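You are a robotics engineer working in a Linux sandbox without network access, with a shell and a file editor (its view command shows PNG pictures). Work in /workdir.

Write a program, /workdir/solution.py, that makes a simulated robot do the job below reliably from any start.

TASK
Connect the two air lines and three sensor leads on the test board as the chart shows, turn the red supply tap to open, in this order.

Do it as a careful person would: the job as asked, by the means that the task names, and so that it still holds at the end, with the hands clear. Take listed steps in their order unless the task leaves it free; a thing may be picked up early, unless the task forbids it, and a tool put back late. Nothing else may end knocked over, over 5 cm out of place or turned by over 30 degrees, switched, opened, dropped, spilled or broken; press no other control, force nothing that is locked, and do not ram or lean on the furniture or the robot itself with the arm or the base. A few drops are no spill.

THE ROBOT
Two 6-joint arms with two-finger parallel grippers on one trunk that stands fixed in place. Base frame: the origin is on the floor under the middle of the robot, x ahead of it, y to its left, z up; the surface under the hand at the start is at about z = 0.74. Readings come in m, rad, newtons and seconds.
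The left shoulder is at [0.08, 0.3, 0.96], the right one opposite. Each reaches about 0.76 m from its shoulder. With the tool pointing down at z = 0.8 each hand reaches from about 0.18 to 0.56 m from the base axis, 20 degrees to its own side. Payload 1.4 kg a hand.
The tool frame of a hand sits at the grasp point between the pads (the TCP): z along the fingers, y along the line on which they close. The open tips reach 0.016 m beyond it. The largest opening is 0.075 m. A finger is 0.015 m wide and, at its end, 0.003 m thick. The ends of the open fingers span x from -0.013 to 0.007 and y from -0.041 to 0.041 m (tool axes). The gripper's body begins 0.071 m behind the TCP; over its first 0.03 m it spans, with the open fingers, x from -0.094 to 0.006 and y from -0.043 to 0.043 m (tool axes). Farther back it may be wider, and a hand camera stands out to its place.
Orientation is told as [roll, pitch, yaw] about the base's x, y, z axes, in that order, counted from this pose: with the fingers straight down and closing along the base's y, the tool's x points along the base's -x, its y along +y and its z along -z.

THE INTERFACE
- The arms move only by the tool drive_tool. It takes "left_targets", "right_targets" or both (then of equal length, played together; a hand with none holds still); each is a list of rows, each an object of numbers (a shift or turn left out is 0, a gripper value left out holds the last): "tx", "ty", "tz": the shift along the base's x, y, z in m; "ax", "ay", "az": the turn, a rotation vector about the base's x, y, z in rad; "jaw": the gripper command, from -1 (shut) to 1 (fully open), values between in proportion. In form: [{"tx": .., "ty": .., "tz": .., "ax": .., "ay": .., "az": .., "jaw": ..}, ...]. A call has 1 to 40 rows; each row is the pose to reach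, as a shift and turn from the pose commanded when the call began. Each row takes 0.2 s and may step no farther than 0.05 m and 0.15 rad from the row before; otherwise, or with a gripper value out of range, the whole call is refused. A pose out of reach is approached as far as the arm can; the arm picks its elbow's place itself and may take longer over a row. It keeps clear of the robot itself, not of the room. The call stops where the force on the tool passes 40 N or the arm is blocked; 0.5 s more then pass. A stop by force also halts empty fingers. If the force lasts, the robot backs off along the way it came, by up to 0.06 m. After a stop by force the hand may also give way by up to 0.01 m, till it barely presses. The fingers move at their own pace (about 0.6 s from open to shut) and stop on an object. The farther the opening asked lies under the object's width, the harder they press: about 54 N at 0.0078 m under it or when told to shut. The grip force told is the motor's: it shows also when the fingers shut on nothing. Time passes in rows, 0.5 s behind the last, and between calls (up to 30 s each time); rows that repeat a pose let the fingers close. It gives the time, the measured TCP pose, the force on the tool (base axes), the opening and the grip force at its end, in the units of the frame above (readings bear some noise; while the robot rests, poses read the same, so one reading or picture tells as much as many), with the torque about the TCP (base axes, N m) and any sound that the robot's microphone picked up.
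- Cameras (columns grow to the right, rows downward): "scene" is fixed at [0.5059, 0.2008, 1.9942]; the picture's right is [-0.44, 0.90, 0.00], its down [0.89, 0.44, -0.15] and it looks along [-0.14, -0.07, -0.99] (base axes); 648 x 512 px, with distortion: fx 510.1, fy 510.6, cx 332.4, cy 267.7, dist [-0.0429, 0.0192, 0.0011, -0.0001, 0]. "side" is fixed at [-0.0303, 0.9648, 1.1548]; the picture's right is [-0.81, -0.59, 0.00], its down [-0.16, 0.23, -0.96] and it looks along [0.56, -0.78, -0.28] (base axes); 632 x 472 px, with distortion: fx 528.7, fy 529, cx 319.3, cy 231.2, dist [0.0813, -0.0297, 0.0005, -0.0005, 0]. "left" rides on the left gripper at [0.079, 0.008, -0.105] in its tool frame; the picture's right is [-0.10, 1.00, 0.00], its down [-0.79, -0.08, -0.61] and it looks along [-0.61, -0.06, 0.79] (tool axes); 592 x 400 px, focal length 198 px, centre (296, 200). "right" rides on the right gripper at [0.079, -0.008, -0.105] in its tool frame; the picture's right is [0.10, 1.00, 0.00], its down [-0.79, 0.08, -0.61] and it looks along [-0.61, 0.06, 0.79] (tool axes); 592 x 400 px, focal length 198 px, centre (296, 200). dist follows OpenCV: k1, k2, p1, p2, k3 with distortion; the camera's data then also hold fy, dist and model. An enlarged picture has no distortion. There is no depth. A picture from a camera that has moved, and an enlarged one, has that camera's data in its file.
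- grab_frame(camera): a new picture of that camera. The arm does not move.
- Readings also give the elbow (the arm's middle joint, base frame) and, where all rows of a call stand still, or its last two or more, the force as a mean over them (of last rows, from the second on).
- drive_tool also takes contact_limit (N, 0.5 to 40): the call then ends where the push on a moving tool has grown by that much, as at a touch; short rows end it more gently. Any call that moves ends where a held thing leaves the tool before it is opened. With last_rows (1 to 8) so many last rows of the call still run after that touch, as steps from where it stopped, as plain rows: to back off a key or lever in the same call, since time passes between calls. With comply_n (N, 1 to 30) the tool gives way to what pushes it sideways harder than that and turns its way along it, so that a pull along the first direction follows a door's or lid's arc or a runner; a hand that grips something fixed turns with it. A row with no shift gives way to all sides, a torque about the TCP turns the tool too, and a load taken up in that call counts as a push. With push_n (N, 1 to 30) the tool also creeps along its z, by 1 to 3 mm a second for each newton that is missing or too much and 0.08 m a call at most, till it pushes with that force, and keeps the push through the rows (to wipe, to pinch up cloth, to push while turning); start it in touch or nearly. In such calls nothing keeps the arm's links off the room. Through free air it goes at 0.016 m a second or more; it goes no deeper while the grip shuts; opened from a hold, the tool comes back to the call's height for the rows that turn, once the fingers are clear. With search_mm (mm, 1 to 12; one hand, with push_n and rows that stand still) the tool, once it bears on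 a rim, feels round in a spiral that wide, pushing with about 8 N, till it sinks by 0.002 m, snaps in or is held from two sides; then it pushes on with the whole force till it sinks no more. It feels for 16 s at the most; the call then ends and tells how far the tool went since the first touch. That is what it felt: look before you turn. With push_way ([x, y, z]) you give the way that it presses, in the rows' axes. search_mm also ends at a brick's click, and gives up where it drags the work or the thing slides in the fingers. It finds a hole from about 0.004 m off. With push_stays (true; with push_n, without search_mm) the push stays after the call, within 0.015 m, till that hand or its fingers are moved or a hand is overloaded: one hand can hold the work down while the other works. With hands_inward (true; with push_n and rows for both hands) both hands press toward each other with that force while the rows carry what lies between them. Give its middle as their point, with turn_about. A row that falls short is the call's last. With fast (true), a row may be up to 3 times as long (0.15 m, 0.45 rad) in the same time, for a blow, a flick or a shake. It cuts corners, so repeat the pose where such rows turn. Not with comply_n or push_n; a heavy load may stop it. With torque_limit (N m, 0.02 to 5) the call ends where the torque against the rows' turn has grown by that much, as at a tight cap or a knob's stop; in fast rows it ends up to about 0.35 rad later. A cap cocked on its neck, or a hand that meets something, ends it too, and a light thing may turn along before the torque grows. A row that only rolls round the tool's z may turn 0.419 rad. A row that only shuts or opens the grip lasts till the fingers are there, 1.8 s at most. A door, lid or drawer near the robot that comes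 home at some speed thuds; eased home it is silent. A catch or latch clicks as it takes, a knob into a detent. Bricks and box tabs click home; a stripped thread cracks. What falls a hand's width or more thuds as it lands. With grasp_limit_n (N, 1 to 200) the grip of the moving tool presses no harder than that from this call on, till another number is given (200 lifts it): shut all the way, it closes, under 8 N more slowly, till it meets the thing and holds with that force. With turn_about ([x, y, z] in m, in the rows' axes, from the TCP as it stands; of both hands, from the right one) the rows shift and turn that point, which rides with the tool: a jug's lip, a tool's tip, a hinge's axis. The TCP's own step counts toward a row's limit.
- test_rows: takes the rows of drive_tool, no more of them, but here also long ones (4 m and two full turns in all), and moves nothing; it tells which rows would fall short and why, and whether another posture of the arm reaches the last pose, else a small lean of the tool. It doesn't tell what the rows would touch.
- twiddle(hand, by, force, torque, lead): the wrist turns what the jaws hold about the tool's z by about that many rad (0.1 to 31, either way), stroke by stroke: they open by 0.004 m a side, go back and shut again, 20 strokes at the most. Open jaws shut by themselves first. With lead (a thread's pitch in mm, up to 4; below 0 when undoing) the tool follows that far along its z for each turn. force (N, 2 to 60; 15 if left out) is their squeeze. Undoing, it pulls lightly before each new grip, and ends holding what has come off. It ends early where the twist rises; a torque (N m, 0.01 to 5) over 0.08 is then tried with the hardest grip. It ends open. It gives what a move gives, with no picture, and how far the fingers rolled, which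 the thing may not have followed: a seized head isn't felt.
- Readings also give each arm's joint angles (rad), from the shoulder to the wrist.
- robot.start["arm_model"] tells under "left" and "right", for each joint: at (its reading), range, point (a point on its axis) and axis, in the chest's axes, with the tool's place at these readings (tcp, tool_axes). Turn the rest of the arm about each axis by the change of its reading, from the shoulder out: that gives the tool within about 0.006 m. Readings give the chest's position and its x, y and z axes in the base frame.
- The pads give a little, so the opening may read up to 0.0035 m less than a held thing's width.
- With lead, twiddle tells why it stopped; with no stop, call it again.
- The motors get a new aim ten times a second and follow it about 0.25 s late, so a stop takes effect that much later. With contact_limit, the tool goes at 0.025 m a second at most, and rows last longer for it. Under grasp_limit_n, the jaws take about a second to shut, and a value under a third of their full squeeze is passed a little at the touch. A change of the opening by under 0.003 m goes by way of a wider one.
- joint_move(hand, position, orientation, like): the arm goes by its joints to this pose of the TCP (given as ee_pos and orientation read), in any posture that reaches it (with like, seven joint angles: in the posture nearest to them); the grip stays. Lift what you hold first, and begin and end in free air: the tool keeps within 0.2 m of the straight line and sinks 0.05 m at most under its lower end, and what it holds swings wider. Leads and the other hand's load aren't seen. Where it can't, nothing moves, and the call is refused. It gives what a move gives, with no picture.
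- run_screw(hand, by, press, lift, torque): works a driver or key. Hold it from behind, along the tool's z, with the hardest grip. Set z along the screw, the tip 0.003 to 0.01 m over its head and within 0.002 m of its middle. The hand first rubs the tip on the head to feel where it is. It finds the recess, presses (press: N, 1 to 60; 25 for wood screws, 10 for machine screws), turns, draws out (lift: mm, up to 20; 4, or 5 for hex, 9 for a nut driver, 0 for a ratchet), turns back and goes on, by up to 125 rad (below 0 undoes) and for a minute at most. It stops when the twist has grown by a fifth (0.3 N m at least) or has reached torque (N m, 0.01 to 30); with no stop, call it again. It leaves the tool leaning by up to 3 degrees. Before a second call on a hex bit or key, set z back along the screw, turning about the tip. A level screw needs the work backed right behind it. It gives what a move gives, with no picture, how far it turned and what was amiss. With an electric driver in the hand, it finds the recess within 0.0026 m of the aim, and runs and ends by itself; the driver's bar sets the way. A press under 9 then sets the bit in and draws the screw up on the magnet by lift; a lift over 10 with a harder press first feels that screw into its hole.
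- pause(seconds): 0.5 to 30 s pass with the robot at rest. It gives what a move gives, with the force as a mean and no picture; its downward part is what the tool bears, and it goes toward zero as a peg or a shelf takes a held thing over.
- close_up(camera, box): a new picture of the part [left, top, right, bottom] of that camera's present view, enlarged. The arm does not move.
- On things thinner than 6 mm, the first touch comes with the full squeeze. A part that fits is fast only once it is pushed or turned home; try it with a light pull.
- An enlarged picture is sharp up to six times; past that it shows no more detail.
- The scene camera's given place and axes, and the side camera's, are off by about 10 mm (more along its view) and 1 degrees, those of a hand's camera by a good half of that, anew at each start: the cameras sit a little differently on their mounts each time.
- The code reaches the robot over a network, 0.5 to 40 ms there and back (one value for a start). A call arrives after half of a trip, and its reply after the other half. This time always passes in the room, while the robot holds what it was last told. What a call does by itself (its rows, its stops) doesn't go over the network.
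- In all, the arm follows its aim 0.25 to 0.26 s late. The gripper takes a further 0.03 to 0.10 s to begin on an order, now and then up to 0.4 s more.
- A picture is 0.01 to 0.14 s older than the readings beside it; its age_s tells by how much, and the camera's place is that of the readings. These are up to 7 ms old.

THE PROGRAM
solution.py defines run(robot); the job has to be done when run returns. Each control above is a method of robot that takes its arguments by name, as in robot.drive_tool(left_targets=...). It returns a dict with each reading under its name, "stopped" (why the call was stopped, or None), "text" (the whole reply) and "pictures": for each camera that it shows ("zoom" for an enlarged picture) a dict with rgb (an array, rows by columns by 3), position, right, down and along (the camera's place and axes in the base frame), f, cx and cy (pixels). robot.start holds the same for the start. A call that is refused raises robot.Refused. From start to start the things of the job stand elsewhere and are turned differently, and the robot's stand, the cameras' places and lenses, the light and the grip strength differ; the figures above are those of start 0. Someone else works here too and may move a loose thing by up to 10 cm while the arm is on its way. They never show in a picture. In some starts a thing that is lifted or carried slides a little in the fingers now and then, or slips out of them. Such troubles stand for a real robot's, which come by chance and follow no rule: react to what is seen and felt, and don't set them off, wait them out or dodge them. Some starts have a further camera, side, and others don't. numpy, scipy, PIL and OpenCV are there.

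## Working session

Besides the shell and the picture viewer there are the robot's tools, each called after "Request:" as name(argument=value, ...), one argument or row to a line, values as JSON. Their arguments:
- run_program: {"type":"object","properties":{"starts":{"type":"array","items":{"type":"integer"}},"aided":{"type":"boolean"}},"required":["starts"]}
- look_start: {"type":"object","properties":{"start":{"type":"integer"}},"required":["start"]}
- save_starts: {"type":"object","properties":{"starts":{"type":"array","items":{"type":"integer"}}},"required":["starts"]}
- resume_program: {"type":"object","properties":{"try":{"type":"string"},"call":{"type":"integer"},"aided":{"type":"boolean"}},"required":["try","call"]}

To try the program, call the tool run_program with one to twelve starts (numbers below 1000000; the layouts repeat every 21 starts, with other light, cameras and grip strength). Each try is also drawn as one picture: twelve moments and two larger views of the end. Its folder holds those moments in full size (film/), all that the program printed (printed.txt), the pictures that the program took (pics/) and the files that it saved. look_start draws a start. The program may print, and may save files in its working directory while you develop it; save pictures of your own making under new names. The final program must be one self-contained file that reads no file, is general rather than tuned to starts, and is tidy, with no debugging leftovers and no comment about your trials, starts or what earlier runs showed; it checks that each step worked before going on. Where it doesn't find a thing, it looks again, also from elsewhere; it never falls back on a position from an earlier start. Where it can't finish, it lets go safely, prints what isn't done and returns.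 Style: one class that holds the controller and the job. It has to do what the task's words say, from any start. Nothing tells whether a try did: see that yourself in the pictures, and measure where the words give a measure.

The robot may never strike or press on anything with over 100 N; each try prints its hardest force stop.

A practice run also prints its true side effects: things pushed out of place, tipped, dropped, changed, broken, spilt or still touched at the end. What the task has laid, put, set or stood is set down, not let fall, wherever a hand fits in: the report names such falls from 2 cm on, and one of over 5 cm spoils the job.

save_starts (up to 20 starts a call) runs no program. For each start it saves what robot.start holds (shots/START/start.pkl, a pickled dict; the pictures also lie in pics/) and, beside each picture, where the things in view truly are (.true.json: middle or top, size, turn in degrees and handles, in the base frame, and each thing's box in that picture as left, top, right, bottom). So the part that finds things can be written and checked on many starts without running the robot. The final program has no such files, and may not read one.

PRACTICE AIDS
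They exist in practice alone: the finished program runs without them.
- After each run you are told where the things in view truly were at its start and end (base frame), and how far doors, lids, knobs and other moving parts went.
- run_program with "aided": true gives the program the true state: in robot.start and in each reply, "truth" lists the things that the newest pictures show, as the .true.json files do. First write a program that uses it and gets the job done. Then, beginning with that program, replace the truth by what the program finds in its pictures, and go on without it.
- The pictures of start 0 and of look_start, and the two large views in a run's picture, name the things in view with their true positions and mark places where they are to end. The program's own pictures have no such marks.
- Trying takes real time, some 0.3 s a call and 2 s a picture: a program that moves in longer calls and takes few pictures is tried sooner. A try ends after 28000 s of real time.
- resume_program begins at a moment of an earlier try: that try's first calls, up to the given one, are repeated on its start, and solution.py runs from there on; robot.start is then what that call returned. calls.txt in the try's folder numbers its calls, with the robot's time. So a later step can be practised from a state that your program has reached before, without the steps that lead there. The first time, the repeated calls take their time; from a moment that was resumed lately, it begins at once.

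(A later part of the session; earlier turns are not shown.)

View /workdir/tmp/m.png

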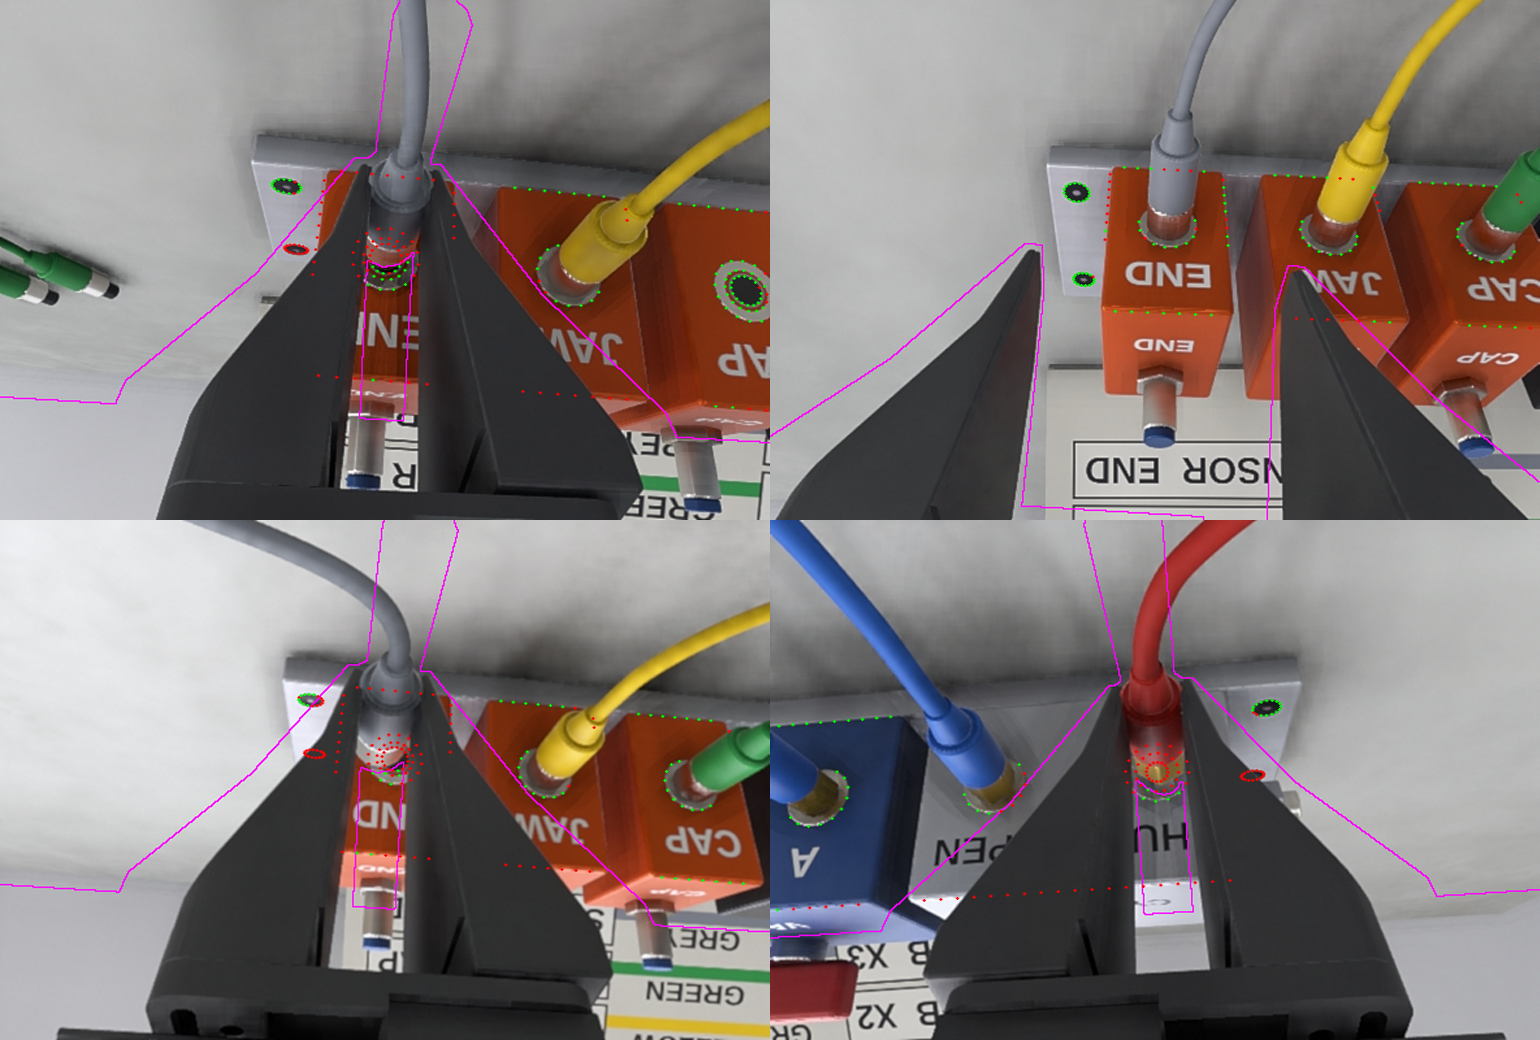

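```bash
cd /workdir && cat build.sh && wc -l src/*.py && cat src/a_head.py src/b_vis.py
```

```text
#!/bin/bash
# build.sh final | build.sh dev [extra.py]
cd /workdir
if [ "$1" = final ]; then cat src/[a-z]_*.py | grep -v '#dbg$' > solution.py
else cat src/[a-z]_*.py tmp/dbg.py ${2:-tmp/run_dev.py} > solution.py; fi
python3 -m py_compile solution.py && wc -l solution.py
  126 src/a_head.py
  458 src/b_vis.py
  154 src/c_kin.py
  184 src/d_ctl.py
  377 src/e_job.py
 1299 total
"""Plugs the air lines and sensor leads into the test board, then opens the supply tap.

Everything is measured with the hand cameras. A model of the board and a model of a plug are
fitted to the edges in the pictures, so that each move is made relative to what the hand sees.
Lengths are in metres and angles in radians.
"""
from types import SimpleNamespace

import cv2
import numpy as np
from scipy import ndimage
from scipy.spatial.transform import Rotation

MM = 0.001
DEG = np.pi / 180
X, Y, Z = np.eye(3)
TOOL_DOWN = np.diag([-1.0, 1.0, -1.0])
JOINTS = [0, 1, 3, 4, 5, 6]
TABLE_Z = 0.74
CLEAR_Z = 0.87
SPARE_TRIES = 5

# The chart: for each lead, the hand on its side and its two sockets, in the order in which they are filled.
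CHART = {
    "blue": ("left", "A", "OPEN"),
    "red": ("left", "B", "SHUT"),
    "yellow": ("right", "JAW", "X1"),
    "green": ("right", "CAP", "X2"),
    "grey": ("right", "END", "X3"),
}
LEAD_OF = {name: colour for colour, (_, *names) in CHART.items() for name in names}

# The board's frame: origin on its front face, midway between the valve's sockets; x into the
# face, y to the left, z up. A block is (right side, left side, colour, sockets).
BLOCKS = [
    (60 * MM, 160 * MM, "steel", {"SHUT": 135.9 * MM, "OPEN": 84.0 * MM}),
    (-50 * MM, 50 * MM, "blue", {"A": 26.0 * MM, "B": -26.0 * MM}),
    (-215 * MM, -66 * MM, "black", {"X1": -89.3 * MM, "X2": -140.6 * MM, "X3": -192.0 * MM}),
    (-277 * MM, -235 * MM, "orange", {"CAP": -256.2 * MM}),
    (-333 * MM, -291 * MM, "orange", {"JAW": -312.5 * MM}),
    (-390 * MM, -348 * MM, "orange", {"END": -368.8 * MM}),
]
SOCKETS = {name: y for block in BLOCKS for name, y in block[3].items()}
SOCKET_HEIGHT = 43 * MM
BLOCK_TOP, BLOCK_FOOT, BLOCK_SETBACK = 35.6 * MM, -29.4 * MM, 1.4 * MM
RING_RADII = (9.95 * MM, 6.7 * MM)
HOLE_RADIUS = {"steel": 3.4 * MM, "blue": 3.4 * MM, "orange": 4.8 * MM}
# What the hand must keep out of: the plate, the blocks, the sensor heads, the tap and the rod end.
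BOARD_BOXES = np.array([[[0, -414, -45], [86, 186, -29]], [[0, -391, -45], [60, 161, 36]], [[38, -377, 0], [54, -248, 66]],
                        [[22, -24, 0], [70, 24, 62]], [[15, 160, -14], [45, 180, 14]]]) * MM
BOARD_ENDS = {"left": 186 * MM, "right": -414 * MM}
SCREWS = [np.array([x, y, -29.4]) * MM for x in (15.5, 72) for y in (175.6, -403.6)]
TAP_MIDDLE, TAP_HALF_SIZE = np.array([46, 0, 52]) * MM, np.array([6, 22.5, 6]) * MM
FACE_RGB = {"steel": (140, 143, 150), "blue": (40, 75, 140), "black": (35, 35, 35), "orange": (200, 65, 20)}
RING_RGB, PLATE_RGB, HOLE_RGB = (175, 172, 160), (135, 135, 142), (45, 45, 45)

# A plug's frame: origin at the rear of its barrel, with distances counted toward the nose.
PLUG_RADIUS = 7.5 * MM
AIR_PLUG = SimpleNamespace(barrel=22 * MM, collar=34 * MM, tip=47.5 * MM, home=33 * MM, boot=(3.9 * MM, 5 * MM))
SENSOR_PLUG = SimpleNamespace(barrel=23 * MM, collar=35 * MM, tip=44 * MM, home=35 * MM, boot=(3.6 * MM, 4.8 * MM))
BOOT_LENGTH = 10 * MM

# Colour lies in the plane of log blue/red and log green/magenta, with the table as white.
# Each class has a hue, a half-width of that hue and a least saturation.
HUES = {"blue": (-5 * DEG, 22 * DEG, 0.42), "red": (213 * DEG, 16 * DEG, 0.4), "yellow": (150 * DEG, 18 * DEG, 0.3),
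        "green": (80 * DEG, 28 * DEG, 0.2), "brass": (158 * DEG, 14 * DEG, 0.3), "orange": (183 * DEG, 13 * DEG, 0.7)}
# The mix of red, green and blue in which each colour stands out from anything neutral.
OPPONENT = {"blue": (-1, 0, 1), "red": (1, -1, 0), "yellow": (0.3, 0.7, -1), "green": (-0.5, 1, -0.5),
            "grey": (-5, 0, 5), "brass": (0.3, 0.7, -1)}

# One finger in the tool frame: x, thickness and z at its corners, as a lower and an upper hull.
FINGER = (np.array([[7, 3, 16], [-6, 3, 16], [7, 7, -5], [-26, 7, -5], [7, 19, -26], [-45, 15, -26]]) * MM,
          np.array([[7, 19, -26], [-45, 15, -26], [7, 33, -50], [-94, 22, -52], [7, 33, -70], [-94, 25, -70]]) * MM)
FINGER_TIP = np.array([7, 0, 16]) * MM
FULL_OPENING = 75 * MM
PICK_OPENING = 32 * MM

# How far each joint's aim must lead it before friction lets it move, and its stiffness in N m.
SLACK = np.array([0.0085, 0.021, 0.016, 0.019, 0.015, 0.010])
STIFFNESS = np.array([80.0, 80.0, 80.0, 11.0, 10.0, 10.0])
LOST_AIM = 0.015
STRAIGHT_ELBOW = 0.45
JOINT_MARGIN = 0.06


def unit(v):
    return v / np.maximum(np.linalg.norm(v, axis=-1, keepdims=True), 1e-12)


def turn(vector):
    """Rotation matrix of a rotation vector."""
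    return cv2.Rodrigues(np.asarray(vector, float))[0]


def turn_vector(matrix):
    return Rotation.from_matrix(matrix).as_rotvec()


def attitude(pitch, yaw=0.0, roll=0.0):
    """Tool axes with the fingers pitched forward, rolled about the heading, and the heading yawed."""
    return turn(yaw * Z) @ turn(roll * X) @ turn(-pitch * Y) @ TOOL_DOWN


def heading(angle):
    return np.array([np.cos(angle), np.sin(angle), 0.0])


def wrap(angle):
    return (angle + np.pi) % (2 * np.pi) - np.pi


def plug_shape(colour):
    return AIR_PLUG if CHART[colour][0] == "left" else SENSOR_PLUG


def middle_of(plug):
    return plug.rear + 11 * MM * plug.axis


def length(v):
    return float(np.linalg.norm(v))


def bearing(v):
    return np.arctan2(v[1], v[0])


# ---------------------------------------------------------------------------------- pictures

def make_view(picture, white=None):
    """A picture with its camera, balanced so that the table is neutral."""
    rgb = picture["rgb"].astype(np.float32)
    if white is None:
        pixels = rgb[::4, ::4].reshape(-1, 3)
        top, low = pixels.max(1), pixels.min(1)
        pale = pixels[(top > 90) & (top < 250) & (low > 0.72 * top)]
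        white = np.median(pale / pale.mean(1, keepdims=True), 0) if len(pale) > 200 else np.ones(3)
    axes = Rotation.from_matrix(np.array([picture["right"], picture["down"], picture["along"]])).as_matrix()
    rgb = np.minimum(rgb / np.float32(white), np.float32(255 / max(white)))
    return SimpleNamespace(rgb=rgb, white=white, axes=axes, eye=np.array(picture["position"]),
                           f=picture["f"], centre=np.array([picture["cx"], picture["cy"]]) - 0.5,
                           hidden=np.zeros(rgb.shape[:2], np.uint8), masks={})


def project(view, points):
    local = (points - view.eye) @ view.axes.T
    return view.f * local[..., :2] / np.maximum(local[..., 2:], 5 * MM) + view.centre


def depth_of(view, points):
    return (points - view.eye) @ view.axes[2]


def ray(view, pixels):
    """Direction through a pixel, scaled to a depth of one."""
    flat = (np.asarray(pixels, float) - view.centre) / view.f
    return np.concatenate([flat, np.ones_like(flat[..., :1])], -1) @ view.axes


def on_level(view, pixels, z):
    rays = ray(view, pixels)
    return view.eye + rays * (z - view.eye[2]) / np.minimum(rays[..., 2:], -1e-3)


def sample(image, pixels):
    grid = pixels.reshape(len(pixels), -1, 2).astype(np.float32)
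    values = cv2.remap(image, grid, None, cv2.INTER_LINEAR, borderMode=cv2.BORDER_REPLICATE)
    return values.reshape(pixels.shape[:-1] + image.shape[2:])


def in_sight(view, pixels, margin=3):
    height, width = view.hidden.shape
    inside = np.all((pixels > margin) & (pixels < np.array([width, height]) - 1 - margin), axis=-1)
    return inside & (sample(view.hidden, pixels) == 0)


def fill_hull(view, mask, points):
    hull = cv2.convexHull(np.clip(project(view, points), -5000, 5000).astype(np.int32))
    cv2.fillConvexPoly(mask, hull, 255)


def finger_hulls(width):
    """Corner sets of both fingers in the tool frame at this opening."""
    return [(np.vstack([part, part * [1, 0, 1]]) + width / 2 * Y) * [1, side, 1] for side in (1, -1) for part in FINGER]


def hide_hand(view, position, axes, width):
    """Marks the pixels that the hand itself covers."""
    body = np.array([[x, y, z] for x in (-94, 10) for y in (-62, 62) for z in (-56, -110)]) * MM
    for hull in finger_hulls(width) + [body]:
        fill_hull(view, view.hidden, position + hull @ axes.T)
    size = 2 * int(view.f / 150) + 1
    view.hidden = cv2.dilate(view.hidden, np.ones((size, size), np.uint8))


def hide_plug(view, plug):
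    """Marks the pixels that a plug covers."""
    shape, rear, axis = plug_shape(plug.colour), plug.rear, plug.axis
    side = unit(np.cross(Z, axis))
    ring = np.array([np.cos(a) * side + np.sin(a) * np.cross(axis, side) for a in np.arange(12) * 30 * DEG])
    for first, last, radius in ((0, shape.collar, 9 * MM), (shape.collar, shape.tip, 5 * MM), (-50 * MM, 0, 6 * MM)):
        fill_hull(view, view.hidden, np.vstack([rear + s * axis + radius * ring for s in (first, last)]))


def colour_mask(view, colour):
    """How surely each pixel has this colour, from 0 to 1."""
    if colour not in view.masks:
        smooth = cv2.GaussianBlur(view.rgb, (0, 0), 1.0 if colour == "grey" else 0.6)
        red, green, blue = np.moveaxis(np.log(smooth + 8), -1, 0)
        cool, leafy = blue - red, green - (red + blue) / 2
        bright = smooth.max(-1)
        if colour == "grey":
            neutral = np.where((np.abs(cool) < 0.14) & (np.abs(leafy) < 0.08) & (bright > 70), cool, 0)
            step = max(int(view.f / 50), 1)
            ground = ndimage.percentile_filter(neutral[::step, ::step], 35, 15)
            cool = cool - cv2.resize(ground, cool.shape[::-1])
            mask = np.clip((cool - 0.025) / 0.03, 0, 1) * (cool < 0.3) * (np.abs(leafy) < 0.09) * (bright > 50)
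        else:
            hue, spread, least = HUES[colour]
            aside = np.abs(wrap(np.arctan2(leafy, cool) - hue))
            mask = (np.clip((np.hypot(cool, leafy) / least - 0.8) / 0.4, 0, 1)
                    * np.clip((spread - aside) / (3 * DEG) + 0.5, 0, 1) * (bright > 35))
        view.masks[colour] = mask.astype(np.float32) * (view.hidden == 0)
    return view.masks[colour]


def image_edges(view, edges):
    """Pixels of model edges (points, tangents, points on their strong side, colour mixes) and their normals."""
    points, tangents, inner, _ = edges
    pixels = project(view, points)
    along = unit(project(view, points + tangents * 0.1 * MM) - pixels)
    normals = np.stack([-along[:, 1], along[:, 0]], 1)
    normals *= np.sign(np.sum(normals * (project(view, inner) - pixels), 1, keepdims=True) + 1e-9)
    return pixels, normals


def find_edges(view, pixels, normals, mixes, reach):
    """Distance along each normal to the steepest rise of that edge's colour mix, and how steep it is."""
    steps = np.arange(-reach - 3, reach + 3.01, 0.5)
    across = np.stack([-normals[:, 1], normals[:, 0]], 1)
    grid = (pixels[:, None, None] + normals[:, None, None] * steps[:, None, None]
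            + across[:, None, None] * np.array([-1.2, 0, 1.2])[:, None])
    profile = np.einsum("nstc,nc->ns", sample(view.rgb, grid), mixes) / 3
    slope = ndimage.gaussian_filter1d(profile, 1.8, axis=1, order=1)[:, 5:-5] * 2
    steps = steps[5:-5]
    best = np.argmax((slope * np.exp(-0.5 * (steps / (1.2 * reach)) ** 2))[:, 1:-1], 1) + 1
    before, peak, after = (slope[np.arange(len(best)), best + k] for k in (-1, 0, 1))
    fine = np.clip(0.25 * (before - after) / np.minimum(before - 2 * peak + after, -1e-6), -0.5, 0.5)
    return steps[best] + fine, peak * (peak >= np.maximum(before, after))


def fit_edges(view, model, spread, reaches, start=None):
    """Parameters, with a prior of zero and this spread, at which the model's edges lie on the picture's."""
    params = np.zeros(len(spread)) if start is None else np.array(start, float)
    for reach in reaches:
        edges = model(params)
        pixels, normals = image_edges(view, edges)
        seen = in_sight(view, pixels)
        offsets, steep = find_edges(view, pixels, normals, edges[3], reach)
        weights = seen * np.clip((steep - 1.5) / 6, 0, 1)
        slopes = np.stack([np.sum((project(view, model(params + 1e-5 * step)[0]) - pixels) * normals, 1) / 1e-5
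                           for step in np.eye(len(spread))], 1)
        scale = max(0.25 * reach, 0.5)
        change = np.zeros(len(spread))
        for _ in range(6):
            robust = weights / (1 + ((offsets - slopes @ change) / scale) ** 2) ** 2 / (2 * scale) ** 2
            normal = slopes.T @ (slopes * robust[:, None]) + np.diag(spread ** -2.0)
            change = np.linalg.solve(normal, slopes.T @ (robust * offsets) - params / spread ** 2)
        params = params + change
    left = offsets - slopes @ change
    good = (weights > 0.25) & (np.abs(left) < 1.2)
    return SimpleNamespace(params=params, count=int(good.sum()), share=good.sum() / max(seen.sum(), 1),
                           covariance=np.linalg.inv(normal), left=left, good=good)


# ------------------------------------------------------------------------------------- board

def board_edges(eye, filled):
    """Points on the rings, holes, screws and block outlines that show from this place in the board's frame."""
    rows = []
    angles = np.arange(0.1, 2 * np.pi, np.pi / 8)
    for right, left, colour, sockets in BLOCKS:
        face = np.array(FACE_RGB[colour], float)
        circles = [(RING_RADII[0], -1, unit(RING_RGB - face)), (RING_RADII[1], 1, unit(RING_RGB - face))]
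        if colour in HOLE_RADIUS:
            circles.append((HOLE_RADIUS[colour], 1, unit(face - HOLE_RGB)))
        for name, y in sockets.items():
            for radius, outward, mix in circles[:1] if name in filled else circles:
                for spoke in np.outer(np.cos(angles), Y) + np.outer(np.sin(angles), Z):
                    if name not in filled or spoke @ unit((eye - y * Y) * (0, 1, 1)) > -0.4:
                        rows.append((y * Y + radius * spoke, np.cross(X, spoke), outward * spoke, mix))
        for y in np.arange(right + 5 * MM, left - 4 * MM, 5 * MM):
            rows.append((np.array([BLOCK_SETBACK, y, BLOCK_TOP]), Y, Z, unit(np.ones(3))))
            if colour != "steel":
                rows.append((np.array([BLOCK_SETBACK, y, BLOCK_FOOT]), Y, Z, unit(face - PLATE_RGB)))
        for y, inward in ((right, 1), (left, -1)) if colour != "steel" else ():
            for z in np.arange(BLOCK_FOOT + 4 * MM, 10 * MM, 4 * MM):
                if 0 < inward * (eye[1] - y) * (z - BLOCK_FOOT) < 11 * MM * (eye[2] - z):
                    rows.append((np.array([BLOCK_SETBACK, y, z]), Z, inward * Y, unit(face - PLATE_RGB)))
    for screw in SCREWS:
        if np.sign(screw[1]) * (screw[1] - eye[1]) * screw[0] < 10 * MM * (screw[0] - eye[0]):
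            rows += [(screw + 5 * MM * spoke, np.cross(Z, spoke), spoke, unit(np.ones(3))) for spoke in map(heading, angles)]
    points, tangents, rising, mixes = (np.array(column) for column in zip(*rows))
    return points, tangents, points + rising * 0.5 * MM, mixes


def placed(edges, origin, axes):
    return origin + edges[0] @ axes.T, edges[1] @ axes.T, origin + edges[2] @ axes.T, edges[3]


def best_shift(view, edges, reach, step):
    """The shift in the picture, within reach pixels, that lays the most model edges on matching slopes."""
    pixels, normals = image_edges(view, edges)
    key = ("slopes", step)
    if key not in view.masks:
        small = cv2.GaussianBlur(view.rgb, (0, 0), 0.6 * step)[::step, ::step]
        slopes = np.dstack([np.gradient(small, axis=1), np.gradient(small, axis=0)])
        view.masks[key] = slopes * (view.hidden[::step, ::step, None] == 0)
    size = int(reach / step) + 1
    padded = np.pad(view.masks[key], ((size, size), (size, size), (0, 0)))
    height, width = view.masks[key].shape[:2]
    votes = np.zeros((2 * size + 1,) * 2, np.float32)
    for (column, row), normal, mix in zip(np.round(pixels / step).astype(int), normals, edges[3]):
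        if 0 <= column < width and 0 <= row < height:
            patch = padded[row:row + 2 * size + 1, column:column + 2 * size + 1]
            votes += np.tanh(patch @ np.outer(normal, mix).ravel().astype(np.float32) / 12)
    row, column = np.unravel_index(np.argmax(votes), votes.shape)
    return votes[row, column], (np.array([column, row]) - size) * step


def solid_patches(view, colour, level):
    """Middles of the broad patches of a colour, taken to lie at this height, the largest first."""
    solid = cv2.morphologyEx((colour_mask(view, colour) > 0.5).astype(np.uint8), cv2.MORPH_CLOSE, np.ones((3, 3), np.uint8))
    solid = cv2.morphologyEx(solid, cv2.MORPH_OPEN, np.ones((11, 11), np.uint8))
    _, _, stats, middles = cv2.connectedComponentsWithStats(solid)
    points = [on_level(view, middles[k], level) for k in 1 + np.argsort(-stats[1:, cv2.CC_STAT_AREA])]
    return [point for point in points if length(point - view.eye) < 0.7]


def guess_board(view):
    """Rough poses of the board from its blue valve, turned toward the orange sensors or square on."""
    level = TABLE_Z + SOCKET_HEIGHT
    guesses = []
    for valve in solid_patches(view, "blue", level + 20 * MM)[:2]:
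        sensors = [point for point in solid_patches(view, "orange", level + 20 * MM) if 0.2 < length(point - valve) < 0.45]
        yaws = [bearing(valve - sensors[0]) - np.pi / 2] if sensors else []
        for yaw in sorted(yaws + [0.0], key=lambda a: abs(a) < 8 * DEG and a != 0):
            guesses.append((np.r_[valve[:2], level] - 14 * MM * heading(yaw), turn(yaw * Z)))
    return guesses


def fit_board(view, origin, axes, near, doubt, filled):
    """Pose of the board, from a guess that is good to about doubt at the board's point near."""
    edges = board_edges((view.eye - origin) @ axes, filled)
    pivot = origin + axes @ near
    depth = depth_of(view, pivot)
    per_mm = view.f / depth * MM

    def pose(params):
        turned = turn(params[3:]) @ axes
        return pivot + params[:3] - turned @ near, turned

    def model(params):
        return placed(edges, *pose(params))

    start = np.zeros(6)
    if doubt > 2 * MM:
        trials = [np.r_[(pivot - view.eye) * farther, 0, 0, 0] for farther in (-doubt / depth / 2, 0, doubt / depth / 2)]
        if doubt > 25 * MM:
            trials = [np.r_[t[:3], roll * view.axes[2] + yaw * view.axes[1]] for t in trials
                      for roll in (-3 * DEG, 0, 3 * DEG) for yaw in (-3 * DEG, 0, 3 * DEG)]
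        found = [best_shift(view, model(t), doubt / MM * per_mm, max(1, round(per_mm))) for t in trials]
        best = int(np.argmax([votes for votes, _ in found]))
        start = trials[best]
        start[:3] += found[best][1] * depth_of(view, pivot + start[:3]) / view.f @ view.axes[:2]
    spread = np.array([20 * MM] * 3 + [(5 if doubt > 25 * MM else 2) * DEG] * 3)
    reaches = [max(2.0, mm * per_mm) for mm in (3, 2.5, 2, 1.5, 1, 0.7, 0.7)]
    fit = fit_edges(view, model, spread, reaches, start)
    fit.origin, fit.axes = pose(fit.params)
    fit.edges = model(fit.params)  #dbg
    return fit


# ------------------------------------------------------------------------------------- plugs

def plug_edges(view, colour, rear, axis, behind):
    """Outline of a plug's coloured boot and barrel; behind tells from which end it is seen."""
    shape = plug_shape(colour)
    offset = view.eye - rear
    up = unit(offset - axis * (offset @ axis))
    side = np.cross(axis, up)
    rows = []
    for sign in (1, -1):
        flanks = [(s, PLUG_RADIUS) for s in np.linspace(2 * MM, shape.barrel - 2 * MM, 9)]
        flanks += [(-BOOT_LENGTH * (1 - k), np.interp(k, (0, 1), shape.boot)) for k in (0.1, 0.25, 0.4)]
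        for s, radius in flanks:
            graze = sign * np.arccos(min(radius / (offset @ up), 1))
            rows.append((s, radius, graze, 0, 0, -1))
        rows += [(shape.barrel - 0.3 * MM, PLUG_RADIUS - 0.2 * MM, sign * a * DEG, 1, -1, 0) for a in (6, 18, 30, 42, 54, 66)]
        corners = (103, 112, 121, 130) if behind else (77, 68, 59, 50)
        rows += [(0.3 * MM, PLUG_RADIUS - 0.25 * MM, sign * a * DEG, 1, 1, -1) for a in corners]
    s, radius, angle, rim, forward, outward = (np.array(column)[:, None] for column in zip(*rows))
    spokes = np.cos(angle) * up + np.sin(angle) * side
    points = rear + s * axis + radius * spokes
    tangents = np.where(rim > 0, np.cross(axis, spokes), axis)
    inner = points + (forward * axis + outward * spokes) * 0.5 * MM
    mix = unit(np.array(OPPONENT[colour], float)) * (5 if colour == "grey" else 1)
    return points, tangents, inner, np.tile(mix, (len(rows), 1))


def seen_from_behind(view, rear, axis):
    return (rear - view.eye) @ axis > 0


def other_leads(view, colour):
    """How surely each pixel shows a lead of another colour."""
    if (colour, "others") not in view.masks:
        view.masks[colour, "others"] = np.max([colour_mask(view, other) for other in CHART if other != colour], 0)
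    return view.masks[colour, "others"]


def plug_likeness(view, colour, rears, axes):
    """Rough scores, from 0 to 1, for many poses of a plug at once; a lead may lie across it."""
    sights = unit(rears + 11 * MM * axes - view.eye)
    sides = unit(np.cross(axes, sights))
    onward = np.cross(sights, sides)
    slant = np.sum(axes * sights, 1, keepdims=True)
    barrel = axes * plug_shape(colour).barrel
    frames = np.stack([sides * MM, onward * MM, barrel, onward * np.abs(slant) * PLUG_RADIUS, onward * slant * PLUG_RADIUS], 1)
    mask = colour_mask(view, colour)
    maybe = np.maximum(mask, 0.7 * other_leads(view, colour))

    def share(image, marks):
        """Mean at mirrored marks: sideways, onward, along the barrel, and by the bulge of its two ends."""
        marks = np.vstack([marks, np.multiply(marks, (-1, 1, 1, 1, 1))])
        return sample(image, project(view, rears[:, None] + marks @ frames)).mean(1)

    inside = [(5.5, 0, 0.1, 0, 0), (5.5, 0, 0.5, 0, 0), (5.5, -1, 1, 0, 0.4), (2.5, -2.5, 1, 0, 0.9)]
    body = share(maybe, inside) ** 2 * np.minimum(share(mask, inside) / 0.6, 1)
    tail = share(maybe, [(1, -3, 0, -1, 0), (0, -9, 0, -1, 0)])
    flanks = share(mask, [(9.7, 0, along, 0, 0) for along in (0.05, 0.5, 0.95)])
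    shoulders = share(mask, [(6.8, -3, 0, -0.6, 0), (7.5, -7, 0, -1, 0)])
    nose = share(mask, [(1.5, 2.5, 1, 0, 1), (4, 3, 1, 0.4, 0.4)])
    return body * (0.3 + 0.7 * tail) * (1 - 0.9 * flanks) * (1 - 0.7 * shoulders) * (1 - 0.8 * nose)


def plug_score(view, colour, rear, axis):
    """How well the outline in the picture bears out a plug here, from 0 to 1."""
    shape = plug_shape(colour)
    edges = plug_edges(view, colour, rear, axis, seen_from_behind(view, rear, axis))
    pixels, normals = image_edges(view, edges)
    step = normals * max(1.3, 1.4 * MM * view.f / depth_of(view, rear))
    mask = colour_mask(view, colour)
    inside = sample(mask, pixels + step)
    seen = in_sight(view, pixels - step, 1) * (1 - sample(other_leads(view, colour), pixels + step) * (1 - inside))
    agree = inside * (1 - sample(mask, pixels - step))
    up = unit(np.cross(np.cross(axis, view.eye - rear), axis))
    spine = np.array([rear + s * axis + r * up for s, r in
                      ((-8 * MM, 0), (-16 * MM, 0), (shape.barrel + 5 * MM, PLUG_RADIUS), (shape.barrel + 9 * MM, PLUG_RADIUS))])
    tail, collar = sample(mask, project(view, spine)).reshape(2, 2).mean(1)
    if shape is AIR_PLUG:
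        collar = 1 - sample(colour_mask(view, "brass"), project(view, spine[2:])).mean()
    return agree @ seen / max(seen.sum(), 0.6 * len(seen)) * (0.6 + 0.2 * tail + 0.2 * (1 - collar))


def fit_plug(view, colour, rear, axis, spread, start=None):
    """Refines a plug's pose; spread is along the line of sight, sideways and upward of it, then of yaw and pitch."""
    sight = unit(rear + 11 * MM * axis - view.eye)
    shifts = np.array([sight, unit(np.cross(view.axes[1], sight)), unit(np.cross(sight, np.cross(sight, view.axes[1])))])
    side = unit(np.cross(Z, axis))
    tilts = np.array([side, np.cross(axis, side)])
    behind = seen_from_behind(view, rear, axis)

    def pose(params):
        turned = unit(axis + params[3:] @ tilts)
        return rear + 11 * MM * (axis - turned) + params[:3] @ shifts, turned

    per_mm = view.f / depth_of(view, rear) * MM
    reaches = [max(2.0, mm * per_mm) for mm in np.geomspace(3, 0.6, 7)]
    fit = fit_edges(view, lambda params: plug_edges(view, colour, *pose(params), behind), np.array(spread), reaches, start)
    fit.rear, fit.axis = pose(fit.params)
    fit.score = plug_score(view, colour, fit.rear, fit.axis) * min(0.45 + fit.share, 1)
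    fit.colour = colour
    return fit


def plug_spots(view, colour, level=TABLE_Z + PLUG_RADIUS):
    """Rough poses of plugs that lie at about this height, the likeliest first."""
    height = view.eye[2] - level
    per_mm = view.f * MM * -view.axes[2, 2] / height
    stride = max(int(2 * per_mm), 1)
    dense = cv2.blur(colour_mask(view, colour), (2 * int(5 * per_mm) + 1,) * 2)
    pixels = np.argwhere(dense[::stride, ::stride] > 0.3)[:, ::-1] * stride
    offsets = on_level(view, pixels, level) - view.eye
    offsets = offsets[np.linalg.norm(offsets, axis=1) < 0.55]
    if len(offsets) == 0:
        return []
    offsets = np.vstack([offsets[::len(offsets) // 900 + 1] * scale for scale in (0.86, 1.0, 1.12)])
    axes = np.tile([heading(angle) for angle in np.arange(24) * 15 * DEG], (len(offsets), 1))
    offsets = np.repeat(offsets, 24, 0)
    rears, sights = view.eye + offsets - 11 * MM * axes, unit(offsets)
    scores = np.concatenate([plug_likeness(view, colour, rears[k:k + 20000], axes[k:k + 20000]) for k in range(0, len(axes), 20000)])
    scores *= 1 - 0.3 * np.abs(offsets[:, 2] / height + 1)
    spots = []
    while scores.max() > 0.3 and len(spots) < 14:
        best = np.argmax(scores)
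        spots.append((rears[best], axes[best]))
        scores[(np.linalg.norm(np.cross(sights, offsets[best]), axis=1) < 7 * MM) & (axes @ axes[best] > 0.6)] = 0
    return spots


def fit_held(view, colour, rear, axis):
    """Pose of the plug between the fingers, which may have slid or tilted."""
    spread = (0.4 * MM, 1 * MM, 4 * MM, 1.5 * DEG, 8 * DEG)
    fits = [fit_plug(view, colour, rear, axis, spread, (0, 0, slide, 0, 0)) for slide in (0, -3 * MM, 3 * MM)]
    return max(fits, key=lambda fit: fit.count)


def off_sight(view, point, other):
    """How far another point lies from the line of sight to this one."""
    return length(np.cross(unit(point - view.eye), other - view.eye))


def find_plugs(view, colour, level=TABLE_Z + PLUG_RADIUS, guesses=(), tilt=3 * DEG):
    """All plugs of this colour that lie at about this height, the clearest first."""
    plugs = [fit_plug(view, colour, *guess, (15 * MM, 15 * MM, 15 * MM, 15 * DEG, tilt))
             for guess in plug_spots(view, colour, level) + list(guesses)]
    kept = []
    for plug in sorted(plugs, key=lambda p: -p.score):
        if plug.score > 0.5 and all(off_sight(view, middle_of(plug), middle_of(other)) > 11 * MM for other in kept):
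            kept.append(plug)
    return kept


def tap_edges(view, middle, angle, outline):
    """Points on those edges of the tap's bar that make its outline; an edge is (its axis, a corner)."""
    axes = turn(angle * Z)
    rows = []
    for along, corner in outline:
        for share in np.linspace(-0.7, 0.7, 9 if along == 1 else 4):
            point = np.where(np.arange(3) == along, share, corner) * TAP_HALF_SIZE
            rows.append((middle + axes @ point, axes[:, along], middle + axes @ point * 0.9, unit(np.array(OPPONENT["red"], float))))
    return tuple(np.array(column) for column in zip(*rows))


def fit_tap(view, middle, angle):
    """Middle and angle of the tap's red bar, from a guess of them."""
    red = [point for point in solid_patches(view, "red", middle[2]) if length(point - middle) < 35 * MM]
    if red:
        middle = red[0]
    eye = (view.eye - middle) @ turn(angle * Z)
    corners = [(along, np.insert(signs, along, 0)) for along in range(3) for signs in ((1, 1), (1, -1), (-1, 1), (-1, -1))]
    outline = [(along, corner) for along, corner in corners if np.sum(corner * eye > TAP_HALF_SIZE) == 1]
    per_mm = view.f / depth_of(view, middle) * MM
    fit = fit_edges(view, lambda params: tap_edges(view, middle + params[:3], angle + params[3], outline),
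                    np.array([10 * MM, 10 * MM, 5 * MM, 20 * DEG]), [max(2.0, mm * per_mm) for mm in np.geomspace(5, 0.7, 8)])
    fit.middle, fit.angle = middle + fit.params[:3], angle + fit.params[3]
    fit.edges = tap_edges(view, fit.middle, fit.angle, outline)  #dbg
    return fit


def find_fingertips(view, expected):
    """Pixels of the dark fingertips, each the highest point of its finger near where it is expected."""
    per_mm = view.f / 135
    bright = cv2.GaussianBlur(view.rgb, (0, 0), 0.7).max(-1)
    tips = []
    for column, row in np.round(expected).astype(int):
        wide, high = int(18 * per_mm), int(16 * per_mm)
        left, top = max(column - wide, 0), max(row - high, 0)
        window = bright[top:row + high + int(8 * per_mm), left:column + wide]
        dark, pale = np.percentile(window, 3), np.median(window[:high])
        if pale < 1.6 * dark + 10:
            return None
        labels, _ = ndimage.label(window < dark + 0.45 * (pale - dark))
        finger = labels == np.argmax(np.bincount(labels[-1], minlength=2)[1:]) + 1
        rows, columns = np.nonzero(finger)
        if len(rows) == 0:
            return None
        end = rows <= rows.min() + 1.2 * per_mm
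        if rows.min() == 0 or np.ptp(columns[end]) > 5 * per_mm:
            return None
        tips.append([left + columns[end].mean(), top + rows.min() - 0.5])
    return np.array(tips)
```

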